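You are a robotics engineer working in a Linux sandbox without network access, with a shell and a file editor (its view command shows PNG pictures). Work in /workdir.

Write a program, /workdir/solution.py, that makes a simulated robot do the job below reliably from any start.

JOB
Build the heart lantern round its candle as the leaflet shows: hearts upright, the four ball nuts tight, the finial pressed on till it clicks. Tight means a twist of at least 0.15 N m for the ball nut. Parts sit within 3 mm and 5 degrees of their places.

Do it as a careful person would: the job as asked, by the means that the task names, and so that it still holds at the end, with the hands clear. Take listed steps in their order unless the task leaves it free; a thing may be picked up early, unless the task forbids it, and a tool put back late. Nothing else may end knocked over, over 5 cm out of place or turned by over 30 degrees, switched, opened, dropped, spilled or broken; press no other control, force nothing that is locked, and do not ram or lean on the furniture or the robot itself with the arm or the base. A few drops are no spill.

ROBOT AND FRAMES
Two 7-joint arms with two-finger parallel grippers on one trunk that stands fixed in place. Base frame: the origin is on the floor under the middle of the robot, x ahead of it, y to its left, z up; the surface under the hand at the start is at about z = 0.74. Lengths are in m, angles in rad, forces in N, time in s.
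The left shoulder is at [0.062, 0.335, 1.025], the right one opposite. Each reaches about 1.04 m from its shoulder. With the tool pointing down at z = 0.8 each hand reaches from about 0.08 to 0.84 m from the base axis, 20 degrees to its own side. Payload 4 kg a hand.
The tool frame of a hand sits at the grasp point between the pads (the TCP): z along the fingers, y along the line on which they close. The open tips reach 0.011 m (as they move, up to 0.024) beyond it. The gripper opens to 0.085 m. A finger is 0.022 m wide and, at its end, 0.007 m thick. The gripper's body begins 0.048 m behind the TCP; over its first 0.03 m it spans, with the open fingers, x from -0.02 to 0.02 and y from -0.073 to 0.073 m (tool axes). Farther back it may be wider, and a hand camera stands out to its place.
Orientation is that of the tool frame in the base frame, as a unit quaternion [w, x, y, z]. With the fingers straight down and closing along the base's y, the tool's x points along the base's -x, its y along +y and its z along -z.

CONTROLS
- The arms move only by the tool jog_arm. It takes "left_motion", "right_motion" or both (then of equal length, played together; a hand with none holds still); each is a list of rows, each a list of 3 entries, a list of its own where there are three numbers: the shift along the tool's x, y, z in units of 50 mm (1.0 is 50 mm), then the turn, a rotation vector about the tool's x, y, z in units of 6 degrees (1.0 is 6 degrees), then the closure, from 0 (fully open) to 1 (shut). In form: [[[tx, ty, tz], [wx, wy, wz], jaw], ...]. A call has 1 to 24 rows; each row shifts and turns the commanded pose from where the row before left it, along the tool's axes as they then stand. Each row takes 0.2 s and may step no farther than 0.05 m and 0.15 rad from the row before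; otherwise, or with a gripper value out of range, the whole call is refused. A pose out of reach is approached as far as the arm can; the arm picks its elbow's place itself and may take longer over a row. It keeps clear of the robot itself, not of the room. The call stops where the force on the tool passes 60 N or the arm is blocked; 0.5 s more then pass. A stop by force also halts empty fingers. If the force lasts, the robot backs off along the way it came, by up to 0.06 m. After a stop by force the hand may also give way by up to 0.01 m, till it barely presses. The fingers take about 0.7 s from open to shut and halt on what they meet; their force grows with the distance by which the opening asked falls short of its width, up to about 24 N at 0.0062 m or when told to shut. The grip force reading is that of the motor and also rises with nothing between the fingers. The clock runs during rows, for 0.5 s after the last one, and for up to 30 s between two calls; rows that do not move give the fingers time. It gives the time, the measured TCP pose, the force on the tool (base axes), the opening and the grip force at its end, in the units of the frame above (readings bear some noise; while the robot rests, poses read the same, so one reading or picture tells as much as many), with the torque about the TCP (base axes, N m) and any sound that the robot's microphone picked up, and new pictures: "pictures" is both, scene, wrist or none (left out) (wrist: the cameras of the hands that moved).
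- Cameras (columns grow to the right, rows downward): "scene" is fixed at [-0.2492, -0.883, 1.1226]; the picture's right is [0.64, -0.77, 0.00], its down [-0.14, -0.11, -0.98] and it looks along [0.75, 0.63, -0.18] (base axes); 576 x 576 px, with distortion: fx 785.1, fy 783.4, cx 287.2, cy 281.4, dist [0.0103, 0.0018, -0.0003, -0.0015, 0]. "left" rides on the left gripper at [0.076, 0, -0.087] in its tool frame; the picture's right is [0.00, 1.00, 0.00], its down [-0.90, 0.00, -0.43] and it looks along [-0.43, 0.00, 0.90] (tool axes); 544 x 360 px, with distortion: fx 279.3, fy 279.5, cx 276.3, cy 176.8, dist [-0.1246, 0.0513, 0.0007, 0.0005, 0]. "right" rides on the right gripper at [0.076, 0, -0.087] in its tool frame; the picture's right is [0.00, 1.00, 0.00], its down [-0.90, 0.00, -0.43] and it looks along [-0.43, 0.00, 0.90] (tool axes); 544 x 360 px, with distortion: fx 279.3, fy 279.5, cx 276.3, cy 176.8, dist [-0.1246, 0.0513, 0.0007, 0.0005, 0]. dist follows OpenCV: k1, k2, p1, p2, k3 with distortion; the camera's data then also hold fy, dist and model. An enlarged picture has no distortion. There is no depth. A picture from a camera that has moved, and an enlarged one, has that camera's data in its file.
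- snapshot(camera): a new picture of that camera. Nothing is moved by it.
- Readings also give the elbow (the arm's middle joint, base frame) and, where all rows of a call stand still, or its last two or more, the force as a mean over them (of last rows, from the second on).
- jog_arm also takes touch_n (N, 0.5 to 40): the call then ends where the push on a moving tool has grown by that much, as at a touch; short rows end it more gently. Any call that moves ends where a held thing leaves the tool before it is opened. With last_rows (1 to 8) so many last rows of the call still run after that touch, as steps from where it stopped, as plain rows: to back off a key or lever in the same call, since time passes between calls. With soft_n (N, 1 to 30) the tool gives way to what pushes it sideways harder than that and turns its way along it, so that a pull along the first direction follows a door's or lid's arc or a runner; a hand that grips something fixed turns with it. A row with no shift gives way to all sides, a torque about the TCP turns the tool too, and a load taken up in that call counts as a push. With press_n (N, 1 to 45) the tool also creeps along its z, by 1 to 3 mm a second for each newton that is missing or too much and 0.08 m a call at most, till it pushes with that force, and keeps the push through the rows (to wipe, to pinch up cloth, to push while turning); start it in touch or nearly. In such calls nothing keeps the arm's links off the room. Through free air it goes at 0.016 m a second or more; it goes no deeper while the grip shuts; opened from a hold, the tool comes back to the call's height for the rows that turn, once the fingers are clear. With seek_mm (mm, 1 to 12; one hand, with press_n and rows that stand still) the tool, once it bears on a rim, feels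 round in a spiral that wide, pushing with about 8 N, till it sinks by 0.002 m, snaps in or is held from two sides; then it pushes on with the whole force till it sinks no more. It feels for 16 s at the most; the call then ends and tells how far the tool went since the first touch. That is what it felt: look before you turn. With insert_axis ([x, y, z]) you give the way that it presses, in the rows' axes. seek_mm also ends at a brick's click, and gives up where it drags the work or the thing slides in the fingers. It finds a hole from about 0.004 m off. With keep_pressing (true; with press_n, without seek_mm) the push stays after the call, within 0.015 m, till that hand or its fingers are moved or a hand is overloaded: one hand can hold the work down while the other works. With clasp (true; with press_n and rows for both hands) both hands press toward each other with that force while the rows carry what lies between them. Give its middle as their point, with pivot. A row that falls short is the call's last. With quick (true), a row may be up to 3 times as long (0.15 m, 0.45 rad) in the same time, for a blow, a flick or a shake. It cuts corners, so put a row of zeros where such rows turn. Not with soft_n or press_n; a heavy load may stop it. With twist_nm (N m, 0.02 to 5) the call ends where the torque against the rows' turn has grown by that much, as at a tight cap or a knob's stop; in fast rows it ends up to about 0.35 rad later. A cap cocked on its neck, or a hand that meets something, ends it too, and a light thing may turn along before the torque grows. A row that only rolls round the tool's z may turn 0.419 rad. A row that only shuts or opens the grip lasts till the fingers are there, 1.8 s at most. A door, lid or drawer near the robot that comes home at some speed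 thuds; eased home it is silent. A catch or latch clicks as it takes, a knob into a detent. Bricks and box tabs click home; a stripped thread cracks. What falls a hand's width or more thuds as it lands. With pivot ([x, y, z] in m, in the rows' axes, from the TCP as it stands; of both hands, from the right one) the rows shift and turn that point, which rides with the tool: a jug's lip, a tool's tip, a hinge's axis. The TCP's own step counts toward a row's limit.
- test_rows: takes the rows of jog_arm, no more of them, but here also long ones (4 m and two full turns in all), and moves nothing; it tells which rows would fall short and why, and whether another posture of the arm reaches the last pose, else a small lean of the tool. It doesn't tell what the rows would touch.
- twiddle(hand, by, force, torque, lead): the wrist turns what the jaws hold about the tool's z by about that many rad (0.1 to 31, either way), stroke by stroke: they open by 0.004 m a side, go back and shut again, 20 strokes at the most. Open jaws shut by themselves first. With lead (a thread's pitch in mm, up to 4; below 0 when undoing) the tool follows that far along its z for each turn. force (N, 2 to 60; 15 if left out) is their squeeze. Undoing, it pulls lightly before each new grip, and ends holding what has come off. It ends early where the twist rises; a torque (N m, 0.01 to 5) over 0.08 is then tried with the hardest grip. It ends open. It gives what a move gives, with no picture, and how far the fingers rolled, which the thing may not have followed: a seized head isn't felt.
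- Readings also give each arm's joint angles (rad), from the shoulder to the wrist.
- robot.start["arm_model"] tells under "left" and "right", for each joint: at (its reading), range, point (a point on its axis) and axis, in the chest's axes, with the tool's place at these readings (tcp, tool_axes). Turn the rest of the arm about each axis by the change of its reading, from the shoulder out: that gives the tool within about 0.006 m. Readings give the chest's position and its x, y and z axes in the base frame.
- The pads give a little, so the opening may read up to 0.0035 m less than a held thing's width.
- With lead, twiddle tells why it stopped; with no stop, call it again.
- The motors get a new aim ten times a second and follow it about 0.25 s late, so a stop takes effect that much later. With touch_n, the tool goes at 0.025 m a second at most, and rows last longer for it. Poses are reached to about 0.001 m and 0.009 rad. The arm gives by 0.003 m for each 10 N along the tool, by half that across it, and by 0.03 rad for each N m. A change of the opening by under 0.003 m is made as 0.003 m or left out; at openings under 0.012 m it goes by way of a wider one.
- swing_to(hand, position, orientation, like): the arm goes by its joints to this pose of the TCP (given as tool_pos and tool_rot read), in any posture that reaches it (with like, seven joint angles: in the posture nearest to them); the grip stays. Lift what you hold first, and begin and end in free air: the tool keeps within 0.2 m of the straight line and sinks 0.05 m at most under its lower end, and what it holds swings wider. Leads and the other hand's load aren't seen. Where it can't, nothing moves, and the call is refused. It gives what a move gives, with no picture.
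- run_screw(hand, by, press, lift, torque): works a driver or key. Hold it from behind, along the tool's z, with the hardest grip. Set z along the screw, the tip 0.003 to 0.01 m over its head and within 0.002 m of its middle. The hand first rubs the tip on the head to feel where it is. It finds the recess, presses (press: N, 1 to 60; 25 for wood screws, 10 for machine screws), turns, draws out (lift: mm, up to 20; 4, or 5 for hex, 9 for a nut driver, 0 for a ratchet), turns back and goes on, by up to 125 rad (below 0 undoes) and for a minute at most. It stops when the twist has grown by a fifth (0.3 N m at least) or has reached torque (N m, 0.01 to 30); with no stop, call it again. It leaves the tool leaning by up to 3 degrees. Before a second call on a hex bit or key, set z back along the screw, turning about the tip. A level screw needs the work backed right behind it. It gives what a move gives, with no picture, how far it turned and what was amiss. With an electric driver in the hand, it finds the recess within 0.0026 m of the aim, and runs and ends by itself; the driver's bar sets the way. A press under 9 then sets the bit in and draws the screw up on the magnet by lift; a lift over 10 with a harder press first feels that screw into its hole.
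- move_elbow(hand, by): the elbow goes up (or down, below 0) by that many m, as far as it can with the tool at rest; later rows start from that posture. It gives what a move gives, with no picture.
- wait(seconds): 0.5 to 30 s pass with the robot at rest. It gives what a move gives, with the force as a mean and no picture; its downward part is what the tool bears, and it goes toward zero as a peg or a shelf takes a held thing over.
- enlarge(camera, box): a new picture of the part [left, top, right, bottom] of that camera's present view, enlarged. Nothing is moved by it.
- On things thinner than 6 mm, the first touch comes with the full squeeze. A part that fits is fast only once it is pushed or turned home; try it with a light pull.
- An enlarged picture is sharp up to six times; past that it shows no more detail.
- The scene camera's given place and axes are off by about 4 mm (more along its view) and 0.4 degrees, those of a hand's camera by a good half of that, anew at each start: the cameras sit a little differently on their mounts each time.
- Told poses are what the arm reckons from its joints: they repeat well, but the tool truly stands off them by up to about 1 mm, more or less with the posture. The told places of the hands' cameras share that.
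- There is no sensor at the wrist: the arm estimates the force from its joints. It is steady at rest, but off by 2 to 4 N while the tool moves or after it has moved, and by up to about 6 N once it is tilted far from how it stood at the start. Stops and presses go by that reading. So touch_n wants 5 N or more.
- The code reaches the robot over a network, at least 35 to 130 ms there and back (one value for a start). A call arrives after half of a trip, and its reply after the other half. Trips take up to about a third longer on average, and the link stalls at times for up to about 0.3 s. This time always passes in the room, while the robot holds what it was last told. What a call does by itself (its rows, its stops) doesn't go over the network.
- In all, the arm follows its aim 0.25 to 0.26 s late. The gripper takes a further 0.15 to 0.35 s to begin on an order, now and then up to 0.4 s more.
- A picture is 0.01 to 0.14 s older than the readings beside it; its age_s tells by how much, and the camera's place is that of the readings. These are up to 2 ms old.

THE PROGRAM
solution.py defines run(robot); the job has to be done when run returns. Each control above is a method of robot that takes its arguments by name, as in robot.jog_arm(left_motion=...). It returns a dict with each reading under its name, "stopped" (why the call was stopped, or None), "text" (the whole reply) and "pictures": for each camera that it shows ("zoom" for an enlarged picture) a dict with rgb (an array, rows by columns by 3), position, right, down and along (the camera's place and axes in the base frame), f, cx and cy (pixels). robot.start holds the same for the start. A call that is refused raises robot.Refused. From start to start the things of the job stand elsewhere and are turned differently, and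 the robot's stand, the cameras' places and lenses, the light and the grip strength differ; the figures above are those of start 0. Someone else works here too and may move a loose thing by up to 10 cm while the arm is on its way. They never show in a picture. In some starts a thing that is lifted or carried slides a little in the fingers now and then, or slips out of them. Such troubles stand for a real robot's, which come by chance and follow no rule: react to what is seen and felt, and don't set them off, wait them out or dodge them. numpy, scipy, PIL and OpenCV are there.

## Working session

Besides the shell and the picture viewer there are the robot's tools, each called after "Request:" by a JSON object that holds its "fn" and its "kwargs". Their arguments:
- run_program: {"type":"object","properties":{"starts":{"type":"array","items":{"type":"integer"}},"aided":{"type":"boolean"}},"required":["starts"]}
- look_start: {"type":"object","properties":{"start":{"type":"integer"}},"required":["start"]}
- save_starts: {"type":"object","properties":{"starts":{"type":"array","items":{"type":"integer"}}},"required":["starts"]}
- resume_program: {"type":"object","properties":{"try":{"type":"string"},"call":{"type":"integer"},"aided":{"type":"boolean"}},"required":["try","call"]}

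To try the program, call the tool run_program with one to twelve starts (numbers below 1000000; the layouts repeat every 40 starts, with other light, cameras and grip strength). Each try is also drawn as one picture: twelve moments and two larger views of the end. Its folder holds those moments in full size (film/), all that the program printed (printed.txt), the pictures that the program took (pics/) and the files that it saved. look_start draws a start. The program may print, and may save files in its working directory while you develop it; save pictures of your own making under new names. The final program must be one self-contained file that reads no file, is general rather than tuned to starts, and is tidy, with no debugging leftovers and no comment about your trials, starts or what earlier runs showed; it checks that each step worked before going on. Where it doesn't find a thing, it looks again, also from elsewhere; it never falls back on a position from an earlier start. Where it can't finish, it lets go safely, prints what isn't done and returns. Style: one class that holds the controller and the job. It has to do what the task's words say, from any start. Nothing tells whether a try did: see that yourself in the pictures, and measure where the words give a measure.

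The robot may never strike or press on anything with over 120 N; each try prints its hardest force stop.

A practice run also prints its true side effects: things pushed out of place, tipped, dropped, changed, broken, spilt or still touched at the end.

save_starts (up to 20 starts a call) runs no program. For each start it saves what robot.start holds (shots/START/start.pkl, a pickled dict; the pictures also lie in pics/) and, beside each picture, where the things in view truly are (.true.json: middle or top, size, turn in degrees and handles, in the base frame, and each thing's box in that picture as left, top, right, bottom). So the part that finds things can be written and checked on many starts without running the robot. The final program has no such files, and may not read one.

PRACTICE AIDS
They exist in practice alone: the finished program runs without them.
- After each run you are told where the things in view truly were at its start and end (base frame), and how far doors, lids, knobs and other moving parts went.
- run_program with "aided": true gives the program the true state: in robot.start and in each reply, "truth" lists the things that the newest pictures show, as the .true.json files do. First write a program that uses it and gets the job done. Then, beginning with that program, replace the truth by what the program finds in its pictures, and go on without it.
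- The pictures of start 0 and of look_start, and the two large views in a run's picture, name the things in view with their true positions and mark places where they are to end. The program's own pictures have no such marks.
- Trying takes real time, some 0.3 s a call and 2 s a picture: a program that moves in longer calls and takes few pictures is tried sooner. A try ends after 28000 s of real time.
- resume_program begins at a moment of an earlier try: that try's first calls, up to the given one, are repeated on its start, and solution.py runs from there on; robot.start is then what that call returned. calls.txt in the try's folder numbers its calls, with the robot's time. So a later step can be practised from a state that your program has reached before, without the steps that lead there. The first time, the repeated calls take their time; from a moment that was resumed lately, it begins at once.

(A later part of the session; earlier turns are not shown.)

```bash
cd /workdir && cat src/30_motion.py && grep -n "#54[0-9] \|#55[0-2] " runs/038_start169/log.txt | cut -c1-260
```

```text
class LanternBuilder:
    """The controller and the job."""

    def __init__(self, robot):
        self.robot = robot
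        self.reading = dict(robot.start)
        self.bias = {hand: np.zeros(3) for hand in HANDS}
        self.aim = {hand: self.tool(hand) for hand in HANDS}
        self.jaw = {hand: 0.0 for hand in HANDS}
        self.mount = {hand: np.eye(4) for hand in HANDS}
        self.seen = dict(self.aim)
        self.held = {hand: None for hand in HANDS}
        self.things = []
        self.fixtures = []
        self.shunned = []
        self.wall = np.inf
        self.done = []
        self.sounds = ""
        chest = frame(self.reading["chest position"], np.array(self.reading["chest axes"]).T)
        model = self.reading["arm_model"]
        self.shoulder = {hand: apply(chest, model[hand]["point"][1]) for hand in HANDS}
        chain = np.array(model["left"]["point"][1::2] + [model["left"]["tcp"]])
        self.links = np.linalg.norm(np.diff(chain, axis=0), axis=1)

    # ------------------------------------------------------------ readings

    def call(self, control, **arguments):
        reply = getattr(self.robot, control)(**arguments)
        self.reading.update(reply)
        self.sounds += reply.get("heard") or ""
        return reply

    def tool(self, hand):
        w, x, y, z = self.reading[hand + "_tool_rot"]
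        return frame(self.reading[hand + "_tool_pos"] + self.bias[hand], Rotation.from_quat([x, y, z, w]).as_matrix())

    def width(self, hand):
        return self.reading[hand + "_grip_width"]

    def force(self, hand):
        return np.array(self.reading[hand + "_contact_force"])

    # ------------------------------------------------------------ reach and room

    def stretch(self, hand, pose):
        """From the shoulder to the wrist."""
        return apply(pose, -self.links[2] * UP) - self.shoulder[hand]

    def posture(self, hand, pose):
        """The joint angles that reach a pose with the elbow up."""
        upper, fore = self.links[:2]
        way = self.stretch(hand, pose)
        length = np.clip(np.linalg.norm(way), upper - fore + MM, upper + fore - MM)
        heading = np.arctan2(way[1], way[0])
        bend = np.arccos((length ** 2 - upper ** 2 - fore ** 2) / (2 * upper * fore))
        lift = (np.arctan2(np.hypot(*way[:2]), way[2])
                - np.arccos((upper ** 2 + length ** 2 - fore ** 2) / (2 * upper * length)))
        wrist = (turn(heading * UP) @ turn([0, lift + bend, 0])).T @ pose[:3, :3]
        side = 1 if hand == "left" else -1
        return np.array([-side * heading, lift, 0, bend, side * np.arctan2(wrist[1, 2], wrist[0, 2]),
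                         tilt_of(wrist), side * np.arctan2(-wrist[2, 1], wrist[2, 0])])

    def slack(self, hand, pose):
        """How much farther the wrist could reach."""
        return self.links[:2].sum() - 0.011 - np.linalg.norm(self.stretch(hand, pose))

    def reaches(self, hand, pose):
        wrist = backed(pose, self.links[2])[:2, 3]
        if self.slack(hand, pose) < 0 or wrist[0] < 0.15 or np.linalg.norm(wrist - self.shoulder[OTHER[hand]][:2]) < 0.17:
            return False
        joints = abs(self.posture(hand, pose))
        return joints[3] < 2.3 and joints[4] < 2.0 and 0.3 < joints[5] < 1.9 and joints[6] < 2.65

    def strain(self, hand, pose):
        """How awkward a pose is for the wrist: rolled far, nearly straight, bent far, or near the wall or the trunk."""
        sway, bend, roll = abs(self.posture(hand, pose)[4:])
        least = min(bend, self.posture(hand, raised(pose, 0.08))[5] + 0.1)
        x, y, _ = backed(pose, self.links[2])[:3, 3]
        near = max(6 * (y - self.wall + 0.16), 3 * (0.25 - x))
        return 0.02 * roll + 0.5 * np.maximum([roll - 2.3, 0.55 - least, bend - 1.7, sway - 1.6, near], 0).sum()

    def leaned(self, hand, pose):
        """The pose with the wrist leant toward the shoulder, or set more upright, as far as the arm demands."""
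        for _ in range(60):
            sway, bend = abs(self.posture(hand, pose)[4:6])
            if self.slack(hand, pose) < 0:
                axis = np.cross(pose[:3, 2], pose[:3, 3] - self.shoulder[hand])
            elif (sway > 2.05 or not 0.28 < bend < 1.95) and tilt_of(pose) < 150 * DEG:
                axis = np.cross(pose[:3, 2], -UP)
            else:
                break
            pose = frame(pose[:3, 3], turn(axis / np.linalg.norm(axis) * DEG) @ pose[:3, :3])
        return pose

    def obstacles(self, without=()):
        """(pose, solid) of all that stands about."""
        skipped = [*without, *self.held.values()]
        return self.fixtures + [(thing.pose, solid) for thing in self.things
                                if not thing.lost and not any(thing is other for other in skipped)
                                for solid in SOLIDS[thing.kind]]

    def body(self, width, thing=None):
        """Points on the hand and on what it holds, also once that has slid down, in the tool frame."""
        points = [filling(solid) for solid in hand_solids(width)]
        if thing:
            points += [apply(raised(thing.grip, slide), skin(thing.kind)) for slide in (0, 0.02)]
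        return np.vstack(points)

    def clearance(self, poses, body, without=(), enough=0.03):
        """The least distance between a body at these poses and the things about."""
        points = np.vstack([apply(pose, body) for pose in poses])
        least = enough
        for pose, solid in self.obstacles(without):
            middle, size = apply(pose, solid[0]), abs(pose[:3, :3]) @ solid[1] + enough
            near = points[points[:, 2] < middle[2] + size[2]]
            near = near[(abs(near - middle) < size).all(1)]
            if len(near):
                least = min(least, distance(near, pose, solid).min())
        return least

    # ------------------------------------------------------------ moving

    def between(self, hand, start, goal, step):
        """Poses from start to goal; the wrist rolls the way that its joint allows."""
        def split(pose):
            lean = align(-UP, pose[:3, 2])
            return np.r_[pose[:3, 3], turn_of(lean), yaw_of(lean.T @ pose[:3, :3])]

        first, change = split(start), split(goal) - split(start)
        short = wrap(change[6])
        for roll in (short, short - np.copysign(2 * np.pi, short)):
            change[6] = roll
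            count = int(max(np.linalg.norm(change[:3]) / step,
                            (np.linalg.norm(change[3:6]) + abs(roll)) / min(0.13, 6 * step))) + 1
            path = [frame(p[:3], turn(p[3:6]) @ turn(p[6] * UP) @ np.diag([1, -1, -1]))
                    for p in first + np.outer(np.arange(1, count + 1) / count, change)]
            wrist = [self.reading[hand + "_joint angles"][6]]
            wrist += [self.posture(hand, pose)[6] for pose in path]
            if abs(short) < 0.1 or abs(np.unwrap(wrist)[-1]) < np.pi:
                break
        return path

    def follow(self, hand, path, rest=0, **options):
        """Runs through the poses; gives the last reply."""
        rows, first = [], self.aim[hand]
        last = first
        for pose in list(path) + [path[-1]] * rest:
            change = inverse(last) @ pose
            shift, spin = change[:3, 3], turn_of(change)
            parts = int(max(np.linalg.norm(shift) / 0.0495, np.linalg.norm(spin) / 0.148)) + 1
            rows += [[(turn(-spin * k / parts) @ shift / parts / 0.05).tolist(),
                      (spin / parts / (6 * DEG)).tolist(), self.jaw[hand]] for k in range(parts)]
            last = pose
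        for row in range(0, len(rows), 24):
            reply = self.call("jog_arm", **{hand + "_motion": rows[row:row + 24]}, **options)
            if reply["stopped"]:
                break
        if reply["stopped"]:
            way = last[:3, 3] - first[:3, 3]
            last = blend(first, last, (self.tool(hand) - first)[:3, 3] @ way / max(way @ way, 1e-9))
        shift, spin = gap(last, self.tool(hand))
        self.aim[hand] = self.tool(hand) if shift > 0.008 or spin > 3 * DEG or "press_n" in options else last
        self.check_hold(hand, reply)
        return reply

    def check_hold(self, hand, reply):
        """Notices when the held thing has slipped from the fingers."""
        thing = self.held[hand]
        gone = self.width(hand) < MM or "left the tool" in (reply["stopped"] or "")
        if thing and gone and self.jaw[hand] == 1 and not thing.built:
            thing.pose, thing.lost, self.held[hand] = self.aim[hand] @ thing.grip, True, None
            raise Slip(f"the {thing.kind} slipped from the fingers")

    def move(self, hand, goal, step=0.03, rest=0, **options):
        return self.follow(hand, self.between(hand, self.aim[hand], goal, step), rest, **options)

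    def route(self, hand, start, goal, body):
        """Poses from over the start to over the goal, off the wall and at the lowest height that clears everything."""
        for height in np.arange(max(start[2, 3], goal[2, 3]), 1.2, 0.02):
            over = [raised(pose, height - pose[2, 3]) for pose in (start, goal)]
            across = [self.leaned(hand, pose) for pose in over[:1] + self.between(hand, *over, 0.04)]
            across = [frame([0, min(0, self.wall - 0.02 - apply(pose, body)[:, 1].max()), 0]) @ pose for pose in across]
            low = apart(start, goal) > 0.04 and min(apply(pose, body)[:, 2].min() for pose in across) < TABLE + 0.115
            if not low and self.clearance(across, body) > 0.016:
                return over, across[1:]
        raise Trouble(f"there is no free way for the {hand} hand")

    def raise_elbow(self, hand):
        """Rolling the tool swings the elbow out, toward the wall or the other arm."""
        aside = np.cross(self.stretch(hand, self.aim[hand]), UP)
        swung = abs((self.reading[hand + "_elbow"] - self.shoulder[hand]) @ aside) > 0.08 * np.linalg.norm(aside)
        if swung and self.posture(hand, self.aim[hand])[1] > 0.1:
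            self.call("move_elbow", hand=hand, by=0.2)

    def travel(self, hand, goal):
        """Up, across and down to the goal."""
        start, thing = self.aim[hand], self.held[hand]
        over, across = self.route(hand, start, goal, self.body(self.width(hand), thing))
        legs = [self.between(hand, start, over[0], 0.035), across, over[1:] + self.between(hand, over[1], goal, 0.03)]
        for leg in legs:
            leg = np.array([self.leaned(hand, pose) for pose in leg])
            if abs(leg[-1] - self.aim[hand]).max() < 1e-6:
                continue
            spin = sum(gap(a, b)[1] for a, b in zip(leg, leg[1:]))
            for piece in np.array_split(leg, int(spin / 0.75) + 1 if hand == "left" else 1):
                if self.follow(hand, piece, rest=1)["stopped"]:
                    raise Trouble(f"the {hand} hand was stopped on its way")
                self.raise_elbow(hand)
        shift, spin = gap(self.leaned(hand, goal), self.tool(hand))
        if shift > 0.008 or spin > 3 * DEG:
            raise Trouble(f"the {hand} hand didn't get to its place")

    def approach(self, hand, pose):
        """Goes as near to a pose as the wall and the things under it allow."""
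        body = self.body(self.width(hand))
        pose = frame([0, min(0, self.wall - 0.025 - apply(pose, body)[:, 1].max()), 0]) @ pose
        while pose[2, 3] < 1.15 and self.clearance([self.leaned(hand, pose)], body) < 0.018:
            pose = raised(pose, 0.02)
        self.travel(hand, pose)

    def set_jaw(self, hand, width):
        """Opens or shuts the fingers; gives the opening that they come to."""
        self.jaw[hand] = float(np.clip(1 - width / OPENING, 0, 1))
        self.follow(hand, [self.aim[hand]])
        return self.width(hand)

    def use(self, hand):
        """Takes the other hand out of the way."""
        self.park(OTHER[hand])

    def park(self, hand):
        self.travel(hand, downward([0.45, 1.15 * self.shoulder[hand][1], 1.08], np.pi))

649:  #540 t1203 l  (638.1,242.5,779.1) y89.4 t57.0 F [0.2, -0.8, 0.5] Mz 0.07 w23.6 q0.8,-2.0   
650:  #541 t1204 l  (638.4,242.7,791.1) y89.3 t56.9 F [0.1, 0.4, -1.6] Mz 0.09 w23.6 q0.8,-2.0   
651:  #542 t1206 l  (639.2,243.6,922.8) y89.4 t57.0 F [-0.1, -0.9, 0.2] Mz -0.01 w23.6 q0.8,-1.9   
652:  #543 t1207 l move_elbow (639.4,243.2,922.6) y89.3 t56.9 F [1.0, -0.9, 0.0] Mz 0.15 w23.6 q0.5,-2.0 {'by': 0.2}  
653:  #544 t1209 l  (635.9,229.8,922.1) y102.1 t26.0 F [0.4, 0.6, -0.9] Mz 0.01 w23.6 q0.3,-2.2   
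654:  #545 t1212 l  (632.8,216.8,921.1) y108.3 t16.5 F [0.3, 0.0, 1.4] Mz -0.09 w23.6 q0.1,-1.9   
655:  #546 t1215 l  (629.7,203.3,922.2) y119.4 t45.0 F [0.4, 0.7, -2.2] Mz -0.21 w23.6 q-0.5,-1.3   
656:  #547 t1216 l move_elbow (629.7,203.5,922.2) y119.4 t45.0 F [1.1, 0.5, -2.5] Mz -0.19 w23.6 q-0.4,-1.3 {'by': 0.2}  
657:  #548 t1218 l  (628.7,197.0,805.1) y118.8 t44.8 F [0.5, -3.4, 0.2] Mz -0.08 w23.6 q-0.5,-1.0  STOP 7: the arm was blocked (upper arm on something outside) {'the left upper arm leant on something, up to 52 N': ''}
658:  TROUBLE #548 the left hand was stopped on its way | turn_over>set_down>carry>settle>travel
660:  #550 t1221 l  (628.6,208.0,836.8) y118.7 t43.3 F [-0.4, 1.5, -1.7] Mz -0.03 w23.6 q-0.4,-1.1   {'the left upper arm leant on something, up to 41 N': ''}
661:  #551 t1222 l move_elbow (628.7,207.8,836.7) y118.7 t43.3 F [-0.4, 2.0, -0.5] Mz 0.03 w23.6 q-0.1,-0.9 {'by': 0.2}  
662:  #552 t1224 l  (631.5,216.2,845.0) y108.5 t16.4 F [0.3, -0.1, -0.4] Mz -0.09 w23.6 q0.4,-1.6   
```

```bash
cd /workdir && cat src/10_head.py && cat dev.py
```

```text
"""Builds the heart lantern round its candle, step by step as the leaflet shows."""

from itertools import product
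from types import SimpleNamespace

import cv2
import numpy as np
from scipy.ndimage import distance_transform_edt, grey_erosion, map_coordinates
from scipy.optimize import differential_evolution, least_squares
from scipy.spatial.transform import Rotation

MM = 0.001
DEG = np.pi / 180
UP = np.array([0.0, 0.0, 1.0])
TABLE = 0.74
HANDS = ("left", "right")
OTHER = {"left": "right", "right": "left"}
ALL_ROUND = np.arange(24) * np.pi / 12
QUARTERS = np.arange(4) * np.pi / 2


# ---------------------------------------------------------------- geometry

def turn(vector):
    return cv2.Rodrigues(np.array(vector, float))[0]


def turn_of(matrix):
    return Rotation.from_matrix(matrix[:3, :3]).as_rotvec()


def frame(place=(0, 0, 0), rotation=None, yaw=0.0):
    pose = np.eye(4)
    pose[:3, :3] = turn(yaw * UP) if rotation is None else rotation
    pose[:3, 3] = place
    return pose


def inverse(pose):
    return frame(-pose[:3, :3].T @ pose[:3, 3], pose[:3, :3].T)


def apply(pose, points):
    return np.asarray(points) @ pose[:3, :3].T + pose[:3, 3]


def raised(pose, height):
    return frame(height * UP) @ pose


def backed(pose, way):
    """A tool pose drawn back along the fingers."""
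    return pose @ frame(-way * UP)


def yaw_of(pose):
    return np.arctan2(pose[1, 0], pose[0, 0])


def tilt_of(pose):
    return np.arccos(np.clip(pose[2, 2], -1, 1))


def wrap(angle, period=2 * np.pi):
    return (angle + period / 2) % period - period / 2


def apart(a, b):
    """Level distance between two poses."""
    return np.linalg.norm(a[:2, 3] - b[:2, 3])


def gap(a, b):
    """The distance and the angle between two poses."""
    return np.linalg.norm(a[:3, 3] - b[:3, 3]), np.linalg.norm(turn_of(inverse(a) @ b))


def blend(a, b, part):
    """The pose that lies part of the way from a to b."""
    change = inverse(a) @ b
    return a @ frame(part * change[:3, 3], turn(part * turn_of(change)))


def align(a, b):
    """The smallest rotation that turns direction a into direction b."""
    axis = np.cross(a, b)
    size = np.linalg.norm(axis)
    return turn(axis / max(size, 1e-12) * np.arctan2(size, np.dot(a, b)))


def downward(place, yaw=0.0, pitch=0.0):
    """A tool pose with the fingers down; a positive pitch lowers the camera's side."""
    return frame(place, turn(yaw * UP) @ turn([0, np.pi - pitch, 0]))


def disc(radius, z=0.0, x=0.0, y=0.0, count=48):
    angle = np.arange(count) * 2 * np.pi / count
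    return np.column_stack([x + radius * np.cos(angle), y + radius * np.sin(angle),
                            np.full(count, z)]) * MM


def drum(radius, height):
    """A cylinder with chamfered rims."""
    return np.vstack([disc(radius - 1), disc(radius, 1), disc(radius, height - 1), disc(radius - 1, height)])


def corners(xs, ys, zs):
    return lattice(xs, ys, zs) * MM


def square(half, z=0.0, x=0.0, y=0.0):
    return corners((x - half, x + half), (y - half, y + half), (z,))


def ball(radius, count=500):
    z = (2 * np.arange(count) + 1) / count - 1
    angle, ring = np.arange(count) * np.pi * (3 - 5 ** 0.5), np.sqrt(1 - z * z)
    return np.column_stack([ring * np.cos(angle), ring * np.sin(angle), z]) * radius * MM


def block(xs, ys, zs, rounding=0.0):
    """A solid between these bounds (mm), its upright edges rounded: (middle, half size, rounding)."""
    low, high = np.sort([xs, ys, zs], axis=1).T * MM
    return (low + high) / 2, (high - low) / 2, rounding * MM


def pillar(half, zs, rounded=False):
    return block((-half, half), (-half, half), zs, half if rounded else 0.0)


def filling(solid, spacing=0.009):
    """Points all over a solid's surface."""
    middle, half, rounding = solid
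    points = lattice(*[np.linspace(-h, h, int(2 * h / spacing) + 2) for h in half])
    points = points[(abs(points) > half - 1e-9).any(1)]
    if rounding:
        points[:, :2] *= rounding / np.maximum(np.hypot(*points[:, :2].T), rounding)[:, None]
    return points + middle


def distance(points, pose, solid):
    """Signed distance of points from a solid that stands at pose."""
    middle, half, rounding = solid
    out = abs(apply(inverse(pose), points) - middle) - half
    flat = out[..., :2] + rounding
    side = np.linalg.norm(np.maximum(flat, 0), axis=-1) + np.minimum(flat.max(-1), 0) - rounding
    return (np.hypot(np.maximum(side, 0), np.maximum(out[..., 2], 0))
            + np.minimum(np.maximum(side, out[..., 2]), 0))


def shadowed(eye, points, pose, solid, margin):
    """Which points a solid hides from the eye."""
    middle, half, _ = solid
    start = apply(inverse(pose), eye) - middle
    ray = apply(inverse(pose), points) - middle - start + 1e-12
    a, b = (-half - margin - start) / ray, (half + margin - start) / ray
    enter, leave = np.minimum(a, b).max(-1), np.maximum(a, b).min(-1)
    return (enter < leave) & (leave > 0) & (enter < 1 - 3 * margin / np.linalg.norm(ray, axis=-1))


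def span(reach, step):
    """Steps from -reach to reach."""
    return np.arange(-round(reach / step), round(reach / step) + 1) * step


def lattice(*axes):
    """All points with their coordinates from these ranges."""
    return np.stack(np.meshgrid(*axes, indexing="ij"), -1).reshape(-1, len(axes))


def steepest(layers):
    """The gradient, as a complex number, of whichever layer changes the most at each place."""
    slopes = np.array([np.gradient(layer, axis=0) + 1j * np.gradient(layer, axis=1) for layer in layers])
    return np.take_along_axis(slopes, abs(slopes).argmax(0)[None], 0)[0]


def trace(clouds, flats, spacing):
    """Points and short tangents along the joint outline of convex clouds; flats are their images."""
    rings = [cv2.convexHull(np.float32(flat), returnPoints=False)[:, 0] for flat in flats]
    rings = [np.r_[ring, ring[0]] for ring in rings]
    points, tangents = [], []
    for cloud, flat, ring in zip(clouds, flats, rings):
        run = np.r_[0, np.cumsum(np.linalg.norm(np.diff(flat[ring], axis=0), axis=1))]
        count = int(np.clip(run[-1] / spacing, 12, 600))
        along = (np.arange(count) + 0.5) / count * run[-1]
        here, ahead, behind = (
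            np.column_stack([np.interp((along + offset) % run[-1], run, values)
                             for values in np.hstack([cloud, flat])[ring].T]) for offset in (0, 0.3, -0.3))
        free = np.ones(count, bool)
        for other, hull in zip(flats, rings):
            if other is not flat:
                side, way = np.diff(other[hull], axis=0), here[:, None, 3:] - other[hull[:-1]]
                free &= (side[:, 0] * way[..., 1] < side[:, 1] * way[..., 0]).any(1)
        points.append(here[free, :3])
        tangents.append((ahead - behind)[free, :3])
    return np.vstack(points), np.vstack(tangents)


# ---------------------------------------------------------------- the gripper

OPENING = 0.0853
CAMERA = frame([0.0757, 0, -0.0866], turn([0, -25.5 * DEG, 0]) @ turn(90 * DEG * UP))


def tip_reach(width):
    """How far the fingertips reach beyond the TCP at this opening."""
    return np.sqrt(0.0575 ** 2 - (width / 2 - 0.0057) ** 2) - 0.033


def hand_solids(width):
    """The fingers, palm, cameras and wrist, in the tool frame."""
    pad, tip = width / 2 / MM, tip_reach(width) / MM
    knuckle = 64 + 10 * width / OPENING
    solids = [block((-21, 21), (-43, 43), (-103, -48)), pillar(39, (-220, -103), True),
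              block((-56, -32), (-18, 18), (-121, -82)), block((30, 100), (-14, 14), (-125, -86)),
              block((30, 82), (-47, 47), (-173, -148)), pillar(47, (-350, -220), True)]
    for side in (-1, 1):
        for half, inner, outer, zs in ((11, pad, pad + 7.5, (tip - 38, tip)),
                                       (11, pad + 7, pad + 14, (tip - 38, tip - 6)),
                                       (20, max(pad - 4, 1), pad + 14, (tip - 68, tip - 38)),
                                       (14, pad, min(pad + 36, knuckle), (tip - 62, tip - 38)),
                                       (14, 35, knuckle, (-98, tip - 62))):
            solids.append(block((-half, half), (side * inner, side * outer), zs))
    return solids


def pinch(height, width, yaw, pitch):
    """The tool pose, from a round thing's middle, that takes it there with the fingertips clear of the ground."""
    room, slope = height - 1.5 * MM, abs(np.sin(pitch))
    inset = min(0.011, 0.4 * room / max(slope, 0.01))
    depth = min((room - inset * slope) / np.cos(pitch), 0.0055)
    return downward([0, 0, 0], yaw, pitch) @ frame([np.sign(pitch) * (inset - 0.011), 0, depth - tip_reach(width)])
import pickle, time, os, sys, traceback
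np.set_printoptions(suppress=True, linewidth=200)
def brief(T): return f"({T[0,3]*1e3:.1f},{T[1,3]*1e3:.1f},{T[2,3]*1e3:.1f}) y{np.degrees(yaw_of(T)):.1f} t{np.degrees(min(tilt_of(T),np.pi-tilt_of(T))):.1f}"
class Dev(LanternBuilder):
    ncall=0; nfit=0; npic=0; verbose=True; draw=True; maxtr=14; maxt=2500
    def __init__(s,robot,resume=None):
        s.t0=time.time(); Dev.me=s
        if resume:
            s.__dict__.update(pickle.load(open('/workdir/runs/%s/ckpt_%s.pkl'%tuple(resume.split('/')),'rb'))); s.robot=robot
            robot.start['pictures']=s.pics0; s.t0=time.time(); s.npic=0; s.__dict__.setdefault('bias',{h:np.zeros(3) for h in HANDS})
            s.wall=s.fixtures[1][0][1,3]; s.__dict__.setdefault('seen',dict(s.aim)); s.__dict__.setdefault('shunned',[]); s.__dict__.setdefault('sounds',''); s.ntr=0
            for t in s.things:
                if not hasattr(t,'on'): t.on=s.one('base') if t.built else None
                if not hasattr(t,'lost'): t.lost=False; t.built|=t.kind=='base' and hasattr(s,'site')
        else:
            LanternBuilder.__init__(s,robot); s.pics0=robot.start['pictures']
            s.tag='%d'%(abs(hash(tuple(robot.start['right_tool_pos'])))%1000)
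    def save(s,name,quiet=False):
        d={k:v for k,v in s.__dict__.items() if k!='robot'}
        pickle.dump(d,open(f'ckpt_{name}.pkl','wb')); line=f'== CKPT {name} call {s.ncall} t {s.reading["t"]} real {time.time()-s.t0:.0f}'
        s.log(line,not quiet)
    def log(s,line,loud=True):
        open('log.txt','a').write(line+'\n')
        if loud: print(line)
    def call(s,control,**a):
        try: r=LanternBuilder.call(s,control,**a)
        except s.robot.Refused as e: s.log(f'  REFUSED {control} {str(e)[:200]}'); raise
        s.ncall+=1
        if control in('snapshot','enlarge'): s.npic+=1; return r
        h=a.get('hand') or ('left' if 'left_motion' in a else 'right')
        ex={k:v for k,v in r.items() if k not in('text','pictures','t','stopped','truth') and not k.startswith(('left_','right_','chest','stopped')) and 'joints allow' not in k and not k.startswith(('hardest press','stops so far'))}
        opt={k:(round(v,3) if isinstance(v,float) else v) for k,v in a.items() if not k.endswith('motion') and k not in('hand','insert_axis','pivot')}
        ex={k:v for k,v in ex.items() if not(control=='move_elbow' and 'out of reach' in k)}
        loud=s.verbose is True or ex or (r['stopped'] and 'as much as was asked' not in r['stopped']) or (s.verbose and 'touch_n' in a and s.held[h])
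        if control=='twiddle' and not s.verbose: loud=False
        s.log(' '.join(map(str,[f"  #{s.ncall} t{r['t']:.0f} {h[0]} {'' if control=='jog_arm' else control}",brief(s.tool(h)),'F',r[h+'_contact_force'],'Mz',r[h+'_wrist_torque'][2],'w%.1f'%(r[h+'_grip_width']*1e3),'q%.1f,%.1f'%tuple(r[h+'_joint angles'][2::4]),opt or '',(r['stopped'] or '').replace('stopped in row','STOP').replace('the force on the tool changed by as much as was asked','touch').split('; the commanded')[0].replace(' (left hand)','').replace(' (right hand)','')[:200],ex or ''])),loud)
        return r
    def view_of(s,hand,picture):
        v=LanternBuilder.view_of(s,hand,picture); v.n=s.ncall; v.npic=s.npic; return v
    def fit(s,views,outlines,pose,play,pivot=None,reach=0.004,covers=(),**k):
        out=LanternBuilder.fit(s,views,outlines,pose,play,pivot,reach,covers,**k); s.nfit+=1
        bare=[{k:x for k,x in vars(v).items() if k not in('rgb','layers')} for v in views]
        with open('fits.pkl','ab') as f: pickle.dump(dict(n=s.nfit,views=bare,outlines=outlines,pose=pose,play=play,pivot=pivot,reach=reach,covers=covers,out=out),f)
        who=sys._getframe(1).f_code.co_name.replace('<genexpr>','sight')
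        d=inverse(frame(pose[:3,3]))@out[0]
        s.log(f'  fit{s.nfit} {who} #{s.ncall} {brief(out[0])} d {np.round(d[:3,3]*1e3,1)} q{out[1]:.2f}',s.verbose or out[1]<0.5)
        if s.draw:
            ims=[]
            for v in views[-2:]:
                im=cv2.resize(v.rgb[:,:,::-1].astype(np.uint8),None,fx=1.5,fy=1.5,interpolation=cv2.INTER_CUBIC)
                rows=s.edges(v,outlines,out[0],0.001,covers)
                for P,r in zip(s.project(v,apply(out[0],rows[:,:3])),rows):
                    ok=r[8]>5 and abs((P-r[5:7])@r[3:5])*r[7]<max(.0005,.8*r[7])
                    cv2.circle(im,tuple(np.int32(((P+.5)*1.5-.5)*16)),12,(0,255,0) if ok else (255,0,255),-1,cv2.LINE_AA,4)
                ims.append(im[:536])
            cv2.imwrite(f'fit{s.nfit:03d}_{who}.jpg',np.hstack(ims),[1,88])
        return out
    def recover(s,thing):
        a=thing.pose; n=s.ncall; LanternBuilder.recover(s,thing); s.log(f'  RECOVERED {thing.kind} #{n}-{s.ncall} {brief(a)} -> {brief(thing.pose)}')
    def locate(s,views,kind,*a):
        out=LanternBuilder.locate(s,views,kind,*a); s.log(f'  locate {kind} {out[0]:.2f} {brief(out[1])}',s.verbose and len(views)>1); return out
    def regroup(s):
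        s.ntr=getattr(s,'ntr',0)+1
        if s.ntr>s.maxtr or s.reading['t']>s.maxt: raise Stuck('dev cap')
        s.call('snapshot',camera='scene'); s.npic+=0; s.save(f'trouble{s.ntr}',quiet=True); LanternBuilder.regroup(s)
    goal=None
    def enter_grooves(s,hand,goal):
        s.goal=goal; s.log(f'  GROOVES {brief(goal)} vs base {np.round((inverse(s.one("base").pose@s.held[hand].seat)@goal)[:2,3]*1e3,2)} {np.degrees(yaw_of(inverse(s.one("base").pose@s.held[hand].seat)@goal)):.2f}',False)
        try: out=LanternBuilder.enter_grooves(s,hand,goal)
        finally: s.goal=None
        if out is None: s.log(f'  CAUGHT #{s.ncall}'); s.scene(goal[:3,3]+.1*UP,.12)
        return out
    def look(s,hand):
        v=LanternBuilder.look(s,hand)
        if s.goal is not None:
            d=inverse(s.goal)@v.tool@s.held[hand].grip; s.log(f'  MISS {np.round(d[:3,3]*1e3,2)} rot {np.round(np.degrees(turn_of(d)),2)}',False)
        return v
    def sight(s,hand,slides=None):
        g=s.held[hand].grip; out=LanternBuilder.sight(s,hand,slides); d=gap(g,out[0])
        s.log(f'  SIGHT #{s.ncall} {s.held[hand].kind} {np.round((out[0]-g)[:3,3]*1e3,1)} {np.degrees(d[1]):.1f}deg q{out[1]:.2f}',d[0]>.005)
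        return out
    def examine(s,nut):
        LanternBuilder.examine(s,nut); s.log(f'  EXAMINE #{s.ncall} {brief(nut.pose)} tilt {np.degrees(tilt_of(nut.pose)):.0f}',tilt_of(nut.pose)>.1)
    def scene(s,point,half):
        v=LanternBuilder.view_of(s,'left',s.pics0['scene']); u=s.project(v,np.array(point),v.told); r=half*v.focus[0]/apply(inverse(v.told),point)[2]
        return s.call('enlarge',camera='scene',box=[int(np.clip(x,0,576)) for x in(u[0]-r,u[1]-r,u[0]+r,u[1]+r)])
    def truth(s,name,r=None): return [t for t in (r or s.reading).get('truth',[]) if t['name'].endswith(name)]
def _init(e,*a):
    Exception.__init__(e,*a); s=Dev.me; s.log(f'  TROUBLE #{s.ncall} {a[0]} | '+'>'.join([f.name for f in traceback.extract_stack()][:-1][-5:]))
Trouble.__init__=_init
NAMES=[x[0] for x in LanternBuilder.steps(SimpleNamespace(done=[],**dict.fromkeys('survey place_base fit_cup fit_candle fit_post fit_panel fit_roof fit_nut tighten fit_finial'.split())))]
def stretch(s,first,last):
    s.done=NAMES[:NAMES.index(first)]
    while last not in s.done:
        if s.attempt(s.advance):
            print('GAVE UP in',s.step); s.call('snapshot',camera='scene'); s.look('left'); s.look('right'); s.save('trouble'); return False
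        s.save(s.step.replace(' ','_'),quiet=True)
    return True
def layout(s):
    p=np.r_[s.front,s.one('panel rack').pose[:2,3],s.one('post rack').pose[:2,3]]
    return int(np.argmin([np.linalg.norm(p-q) for q in np.load('/workdir/racks.npy')]))
def lay(s,hand,t,place,lean,height=0.004):
    """dev only: leans a thing over and lets it fall"""
    goal=s.take(hand,t,[place@frame(yaw=y) for y in ((0,np.pi) if t.kind in PANELS else QUARTERS)])
    s.carry(hand,raised(goal,.02)); s.move(hand,frame(goal[:3,3]+height*UP,turn(np.array(lean)*DEG)@goal[:3,:3])@inverse(t.grip),step=.01)
    t.pose=s.aim[hand]@t.grip; s.release(hand,.05); t.lost=True; s.park(hand); s.call('snapshot',camera='scene')
def true(s,name):
    return [(np.round(np.array(t['centre'])*1e3,1).tolist(),t['yaw'],t.get('tilt')) for t in s.reading.get('truth',[]) if name in t['name']]
def mid(t): return brief(middle_of(t.kind,t.pose))
class Dropper(Dev):
    """dev only: lets a panel go on its way, to practise the recovery"""
    part=None
    def find_grooves(s,hand,side,seat):
        if s.part is not None:
            t=s.held[hand]; goal=s.one('base').pose@seat@frame([0,0,.182])@inverse(t.grip)
            over,across=s.route(hand,s.aim[hand],goal,s.body(.004,t)); n=max(1,round(s.part*len(across))); s.part=None
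            s.move(hand,s.leaned(hand,over[0])); s.follow(hand,across[:n-1] or across[:1]); s.jaw[hand]=.6; s.follow(hand,across[n-1:n+1],rest=2)
            t.pose,t.lost,s.held[hand]=s.aim[hand]@t.grip,True,None; raise Trouble('dropped on purpose at '+brief(t.pose))
        return Dev.find_grooves(s,hand,side,seat)
def _recover(s,thing):
    a=thing.pose; n=s.ncall; LanternBuilder.recover(s,thing); f=(lambda p:brief(middle_of(thing.kind,p))) if thing.kind in LYING else brief
    s.log(f'  RECOVERED {thing.kind} #{n}-{s.ncall} {f(a)} -> {f(thing.pose)}')
    if thing.kind in PANELS: s.scene(middle_of(thing.kind,thing.pose)[:3,3],.16); s.save(f'found{s.ncall}',quiet=True)
Dev.recover=_recover
def _rim(s,p):
    r=LanternBuilder.rim_plan(s,p)
    if r: T=p.pose@r[1]; s.log(f'  RIM #{s.ncall} {r[0]} tips {np.round(apply(r[1],.0244*UP)[::2]*1e3)} head {np.degrees(np.arctan2(T[1,2],T[0,2])):.0f} down {-np.degrees(np.arcsin(T[2,2])):.0f} lean {np.degrees(np.arcsin(abs(r[1][1,2]))):.0f}')
    return r
Dev.rim_plan=_rim
def _jaw(s,hand,w):
    out=LanternBuilder.set_jaw(s,hand,w)
    if sys._getframe(1).f_code.co_name in('lift_by_rim','walk_round'): s.scene(s.aim[hand][:3,3],.14); s.look(hand)
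    return out
Dev.set_jaw=_jaw
def _walk(s,hand):
    p=s.held[hand]; s.scene(s.aim[hand][:3,3],.16); LanternBuilder.walk_round(s,hand); s.log(f'  STOOD #{s.ncall} {mid(p)} hold {np.round(inverse(p.grip)[:3,3]*1e3,1)}')
Dev.walk_round=_walk
```

```bash
cd /workdir && sed -n 640,670p runs/038_start169/log.txt | cut -c1-230; sed -n '/#60[0-9] /,/#616 /p' runs/038_start169/log.txt | cut -c1-230 | head -30;  echo; sed -n '/#826 /,$p' runs/038_start209/log.txt | cut -c1-250 | head -50; ls runs/038_start209/ | grep -v "^fit" | head -40; ls runs/038_start209/pics | tail -12; ls runs/038_start209/film
```

```text
  #532 t1191 l  (638.2,260.8,894.9) y1.5 t0.4 F [0.7, 0.9, 0.0] Mz -0.26 w41.2 q0.1,-0.1   
  #533 t1193 l  (637.2,237.2,894.8) y30.9 t19.7 F [0.0, 1.4, 1.0] Mz 0.05 w40.9 q0.4,-0.8   
  #534 t1195 l  (637.7,212.9,895.1) y56.9 t39.8 F [-0.5, -0.1, 0.5] Mz -0.09 w41.2 q0.6,-1.5   
  #535 t1197 l  (637.5,193.0,894.5) y89.5 t57.2 F [-0.7, -0.1, 1.1] Mz 0.03 w41.2 q0.8,-1.9   
  #536 t1199 l  (637.2,194.0,810.9) y89.3 t57.0 F [1.1, -0.5, 0.8] Mz 0.32 w41.2 q0.8,-2.0   
  locate nut 0.79 (638.1,259.5,766.3) y-90.0 t64.2
  fit106 spot #537 (638.1,259.4,766.3) y-90.0 t64.2 d [ 0. -0.  0.] q0.83
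  #538 t1200 l  (639.1,221.6,792.1) y89.3 t56.9 F [-0.5, -0.9, -0.9] Mz -0.02 w41.2 q0.8,-2.0   
  #539 t1202 l  (638.3,243.6,778.8) y89.4 t57.0 F [0.4, -0.6, 0.7] Mz 0.11 w40.9 q0.8,-2.0 {'touch_n': 8.0}  
  #540 t1203 l  (638.1,242.5,779.1) y89.4 t57.0 F [0.2, -0.8, 0.5] Mz 0.07 w23.6 q0.8,-2.0   
  #541 t1204 l  (638.4,242.7,791.1) y89.3 t56.9 F [0.1, 0.4, -1.6] Mz 0.09 w23.6 q0.8,-2.0   
  #542 t1206 l  (639.2,243.6,922.8) y89.4 t57.0 F [-0.1, -0.9, 0.2] Mz -0.01 w23.6 q0.8,-1.9   
  #543 t1207 l move_elbow (639.4,243.2,922.6) y89.3 t56.9 F [1.0, -0.9, 0.0] Mz 0.15 w23.6 q0.5,-2.0 {'by': 0.2}  
  #544 t1209 l  (635.9,229.8,922.1) y102.1 t26.0 F [0.4, 0.6, -0.9] Mz 0.01 w23.6 q0.3,-2.2   
  #545 t1212 l  (632.8,216.8,921.1) y108.3 t16.5 F [0.3, 0.0, 1.4] Mz -0.09 w23.6 q0.1,-1.9   
  #546 t1215 l  (629.7,203.3,922.2) y119.4 t45.0 F [0.4, 0.7, -2.2] Mz -0.21 w23.6 q-0.5,-1.3   
  #547 t1216 l move_elbow (629.7,203.5,922.2) y119.4 t45.0 F [1.1, 0.5, -2.5] Mz -0.19 w23.6 q-0.4,-1.3 {'by': 0.2}  
  #548 t1218 l  (628.7,197.0,805.1) y118.8 t44.8 F [0.5, -3.4, 0.2] Mz -0.08 w23.6 q-0.5,-1.0  STOP 7: the arm was blocked (upper arm on something outside) {'the left upper arm leant on something, up to 52 N': ''}
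  TROUBLE #548 the left hand was stopped on its way | turn_over>set_down>carry>settle>travel
== CKPT trouble3 call 549 t 1218.2 real 2869
  #550 t1221 l  (628.6,208.0,836.8) y118.7 t43.3 F [-0.4, 1.5, -1.7] Mz -0.03 w23.6 q-0.4,-1.1   {'the left upper arm leant on something, up to 41 N': ''}
  #551 t1222 l move_elbow (628.7,207.8,836.7) y118.7 t43.3 F [-0.4, 2.0, -0.5] Mz 0.03 w23.6 q-0.1,-0.9 {'by': 0.2}  
  #552 t1224 l  (631.5,216.2,845.0) y108.5 t16.4 F [0.3, -0.1, -0.4] Mz -0.09 w23.6 q0.4,-1.6   
  #553 t1226 l  (634.7,229.6,845.1) y102.2 t26.3 F [0.4, 0.7, 0.7] Mz -0.07 w23.6 q0.8,-1.9   
  #554 t1228 l move_elbow (634.6,230.0,844.7) y102.1 t25.7 F [-0.1, -0.4, -0.2] Mz -0.14 w23.6 q0.2,-2.3 {'by': 0.2}  
  #555 t1230 l  (637.7,242.2,844.7) y89.2 t56.8 F [-0.6, -0.5, 1.0] Mz 0.05 w23.6 q0.4,-2.1   
  #556 t1232 l  (637.8,242.4,799.0) y89.1 t56.8 F [-0.3, -0.6, -0.5] Mz 0.06 w23.6 q0.3,-2.2   
  #557 t1234 l  (637.4,242.7,779.1) y89.2 t56.8 F [-0.6, -1.0, 1.6] Mz 0.08 w23.6 q0.3,-2.2 {'touch_n': 5} STOP 6: touch 
  #558 t1235 l  (637.4,242.7,779.0) y89.1 t56.8 F [-0.3, -1.1, 0.9] Mz 0.09 w40.3 q0.3,-2.2   
  #559 t1236 l  (637.5,200.5,805.9) y89.1 t56.8 F [-0.4, -0.3, -0.4] Mz 0.01 w40.3 q0.3,-2.2   
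  #560 t1238 l  (637.3,201.1,896.4) y89.2 t56.8 F [-0.3, -1.2, -0.4] Mz 0.01 w40.3 q0.4,-2.1   
  #600 t1299 l  (636.9,194.1,894.5) y89.6 t57.1 F [-0.6, -0.7, -0.4] Mz -0.02 w40.9 q0.5,-2.0   
  #601 t1301 l  (636.8,194.0,810.5) y89.5 t57.0 F [-0.7, -0.8, 0.7] Mz 0.08 w40.9 q0.5,-2.1   
  locate nut 0.77 (636.5,260.0,766.3) y-90.0 t55.8
  fit112 spot #602 (636.3,259.9,766.3) y-90.0 t55.8 d [-0.2 -0.1  0. ] q0.84
  #603 t1302 l  (636.0,222.6,792.4) y89.7 t57.0 F [0.9, -1.2, 0.8] Mz 0.07 w40.9 q0.4,-2.2   
  #604 t1304 l  (636.7,244.2,778.6) y89.7 t57.1 F [0.3, -0.7, 0.5] Mz 0.16 w40.9 q0.4,-2.2 {'touch_n': 8.0}  
  #605 t1305 l  (636.1,243.4,778.4) y89.7 t57.0 F [0.0, -0.4, 0.3] Mz 0.11 w23.6 q0.4,-2.2   
  #606 t1306 l  (636.1,243.2,791.0) y89.7 t57.0 F [0.1, 0.3, -0.6] Mz 0.1 w23.6 q0.4,-2.2   
  #607 t1308 l  (636.4,243.9,922.3) y89.7 t57.1 F [0.5, -0.5, -0.6] Mz 0.15 w23.6 q0.5,-2.0   
  #608 t1310 l  (634.2,230.6,922.4) y102.4 t26.2 F [0.1, 1.3, 0.5] Mz 0.0 w23.6 q0.4,-2.1   
  #609 t1312 l  (631.7,217.1,922.3) y108.7 t16.5 F [-0.5, 0.2, -0.6] Mz -0.15 w23.6 q0.1,-1.9   
  #610 t1314 l  (629.7,203.7,921.7) y120.1 t44.8 F [0.9, 0.6, -1.1] Mz -0.18 w23.6 q-0.4,-1.3   
  #611 t1316 l  (629.7,194.5,819.8) y117.5 t44.3 F [2.1, -4.2, 2.9] Mz -0.12 w23.6 q-0.5,-1.0  STOP 7: the arm was blocked (upper arm on something outside) {'the left upper arm leant on something, up to 74 N': ''}
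  TROUBLE #611 the left hand was stopped on its way | turn_over>set_down>carry>settle>travel
== CKPT trouble4 call 612 t 1315.8 real 3042
  #613 t1317 l  (629.1,201.8,915.5) y117.9 t43.8 F [0.6, 0.3, -1.0] Mz -0.26 w23.6 q-0.4,-1.3   {'the left upper arm leant on something, up to 28 N': ''}
  #614 t1319 l  (632.6,211.7,920.0) y107.6 t14.9 F [-0.2, 0.0, 0.5] Mz 0.0 w23.6 q0.2,-1.9   
  #615 t1322 l  (634.2,229.0,920.0) y101.0 t29.6 F [-0.4, 0.3, 0.8] Mz -0.13 w23.6 q0.4,-2.1   
  #616 t1323 l  (636.5,243.2,919.3) y89.1 t56.9 F [-0.2, -0.4, 0.0] Mz -0.07 w23.6 q0.5,-2.0   

  #826 t1734 l  (636.9,182.9,811.2) y89.8 t57.0 F [-0.8, 0.7, 1.5] Mz 0.0 w41.2 q0.7,-2.0   
  locate nut 0.80 (637.5,248.4,766.3) y-90.0 t54.4
  fit125 spot #827 (637.4,248.5,766.3) y-90.0 t54.4 d [-0.1  0.1  0. ] q0.84
  #828 t1735 l  (638.4,210.5,791.7) y89.8 t57.0 F [-3.9, -1.1, -0.3] Mz -0.29 w41.2 q0.7,-2.0   
  #829 t1737 l  (638.1,231.9,778.2) y89.7 t57.1 F [-1.1, -1.5, 0.6] Mz -0.15 w41.2 q0.7,-2.1 {'touch_n': 8.0}  
  #830 t1738 l  (638.2,231.7,778.5) y89.7 t57.1 F [-0.9, -1.8, 0.7] Mz -0.13 w24.1 q0.7,-2.1   
  #831 t1739 l  (638.1,230.9,790.9) y90.0 t56.9 F [-0.3, 0.8, 0.0] Mz 0.04 w24.1 q0.7,-2.0   
  #832 t1740 l  (638.4,231.9,841.7) y89.9 t57.1 F [-0.3, 0.2, 0.3] Mz 0.1 w24.1 q0.7,-2.0   
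  #833 t1742 l move_elbow (638.2,231.3,842.4) y89.9 t57.1 F [-0.7, -1.0, -0.8] Mz 0.06 w24.1 q0.3,-2.2 {'by': 0.2}  
  #834 t1744 l  (634.9,222.6,841.4) y102.5 t26.0 F [0.4, 0.1, 0.6] Mz 0.09 w24.1 q0.2,-2.3   
  #835 t1746 l  (632.4,213.0,841.7) y108.6 t16.6 F [-0.5, 0.4, 0.4] Mz 0.0 w24.1 q-0.2,-2.1   
  #836 t1748 l  (630.9,197.2,846.2) y114.1 t37.4 F [-0.8, -1.6, -5.0] Mz 0.34 w24.1 q-0.7,-1.8  STOP 7: the arm was blocked (upper arm on something outside) {'the left upper arm leant on something, up to 68 N': ''}
  TROUBLE #836 the left hand was stopped on its way | turn_over>set_down>carry>settle>travel
== CKPT trouble3 call 837 t 1747.5 real 3877
  #838 t1749 l  (633.3,200.1,846.2) y113.7 t38.1 F [2.2, -12.8, 8.1] Mz 0.4 w24.1 q-0.7,-1.7  STOP 1: the arm was blocked (upper arm on something outside) {'the left upper arm leant on something, up to 62 N': ''}
  TROUBLE #838 the left hand was stopped on its way | regroup>set_down>carry>settle>travel
== CKPT trouble4 call 839 t 1748.7 real 3882
  #840 t1750 l  (634.0,213.6,839.0) y114.2 t37.2 F [0.7, -2.4, 2.0] Mz 0.06 w24.1 q-0.7,-1.7  STOP 1: the arm was blocked (upper arm on something outside) {'the left upper arm leant on something, up to 50 N': ''}
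  TROUBLE #840 the left hand was stopped on its way | regroup>set_down>carry>settle>travel
== CKPT trouble5 call 841 t 1750.0 real 3887
  #842 t1752 l  (634.8,223.1,835.2) y106.8 t13.8 F [-1.9, 0.3, -0.4] Mz 0.06 w24.1 q0.1,-2.2   {'the left upper arm leant on something, up to 16 N': ''}
  #843 t1754 l  (636.3,228.6,836.4) y101.9 t30.5 F [-1.9, 1.4, -0.2] Mz -0.07 w24.1 q0.3,-2.3   
  #844 t1756 l  (637.5,233.6,835.3) y89.8 t57.3 F [0.0, 1.4, -0.5] Mz 0.07 w24.1 q0.4,-2.1   
  #845 t1757 l  (636.8,234.6,795.8) y89.9 t57.2 F [-1.0, -0.2, 0.6] Mz -0.08 w24.1 q0.4,-2.2   
  #846 t1759 l  (636.9,234.3,778.3) y89.7 t57.3 F [-0.1, -0.2, 2.8] Mz 0.02 w24.1 q0.4,-2.2 {'touch_n': 5} STOP 6: touch 
  #847 t1760 l  (636.9,234.3,778.3) y89.8 t57.2 F [-0.3, -0.5, 2.1] Mz 0.02 w40.8 q0.4,-2.2   
  #848 t1762 l  (637.5,192.7,805.1) y89.8 t57.2 F [-0.3, -0.2, -0.7] Mz 0.04 w40.8 q0.4,-2.1   
  TROUBLE #848 the right hand didn't get to its place | examine>examine>use>park>travel
== CKPT trouble6 call 849 t 1761.5 real 3912
  TROUBLE #849 the right hand didn't get to its place | examine>examine>use>park>travel
== CKPT trouble7 call 850 t 1761.5 real 3913
  TROUBLE #850 the right hand didn't get to its place | examine>examine>use>park>travel
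== CKPT trouble call 853 t 1761.5 real 3915
  #854 t1765 l  (637.6,193.3,1079.1) y88.1 t32.1 F [0.1, 1.3, 0.6] Mz 0.04 w40.8 q0.3,-1.8   
  #855 t1768 l  (572.0,260.8,1080.1) y52.5 t37.1 F [-1.4, 0.9, -0.8] Mz -0.19 w40.8 q0.2,-1.4   
  #856 t1770 l  (506.7,327.6,1079.8) y25.7 t17.2 F [-1.9, 0.8, -0.9] Mz -0.02 w40.8 q0.0,-0.7   
  #857 t1772 l  (450.5,385.6,1080.3) y0.0 t0.2 F [-0.2, -0.2, -1.3] Mz 0.01 w40.8 q0.0,0.1   
  #858 t1773 r  (449.8,-385.7,1081.0) y-0.0 t0.2 F [-0.5, 2.2, -0.7] Mz -0.06 w56.4 q0.2,0.2   
  #859 t1774 r  (449.9,-385.5,1080.0) y-0.0 t0.2 F [-0.6, 2.0, -0.4] Mz -0.08 w56.4 q0.2,0.2   
== CKPT end call 859 t 1774.2 real 3929
calls.txt
ckpt_end.pkl
ckpt_finding_the_parts.pkl
ckpt_found294.pkl
ckpt_found320.pkl
ckpt_found355.pkl
ckpt_found389.pkl
ckpt_found415.pkl
ckpt_found463.pkl
ckpt_found488.pkl
ckpt_found514.pkl
ckpt_found539.pkl
ckpt_found564.pkl
ckpt_nut_1.pkl
ckpt_nut_2.pkl
ckpt_pink_panel_1.pkl
ckpt_pink_panel_2.pkl
ckpt_post_1.pkl
ckpt_post_2.pkl
ckpt_post_3.pkl
ckpt_post_4.pkl
ckpt_red_panel_1.pkl
ckpt_red_panel_2.pkl
ckpt_the_base.pkl
ckpt_the_candle.pkl
ckpt_the_cup.pkl
ckpt_the_roof.pkl
ckpt_trouble.pkl
ckpt_trouble1.pkl
ckpt_trouble2.pkl
ckpt_trouble3.pkl
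ckpt_trouble4.pkl
ckpt_trouble5.pkl
ckpt_trouble6.pkl
ckpt_trouble7.pkl
film
film.png
log.txt
pics
printed.txt
906_scene.json
906_scene.png
914_scene.json
914_scene.png
915_scene.json
915_scene.png
916_scene.json
916_scene.png
917_left.json
917_left.png
918_right.json
918_right.png
00_0s.png
01_54s.png
02_135s.png
03_214s.png
04_330s.png
05_619s.png
06_728s.png
07_1001s.png
08_1236s.png
09_1565s.png
10_1762s.png
11_1774s.png
```

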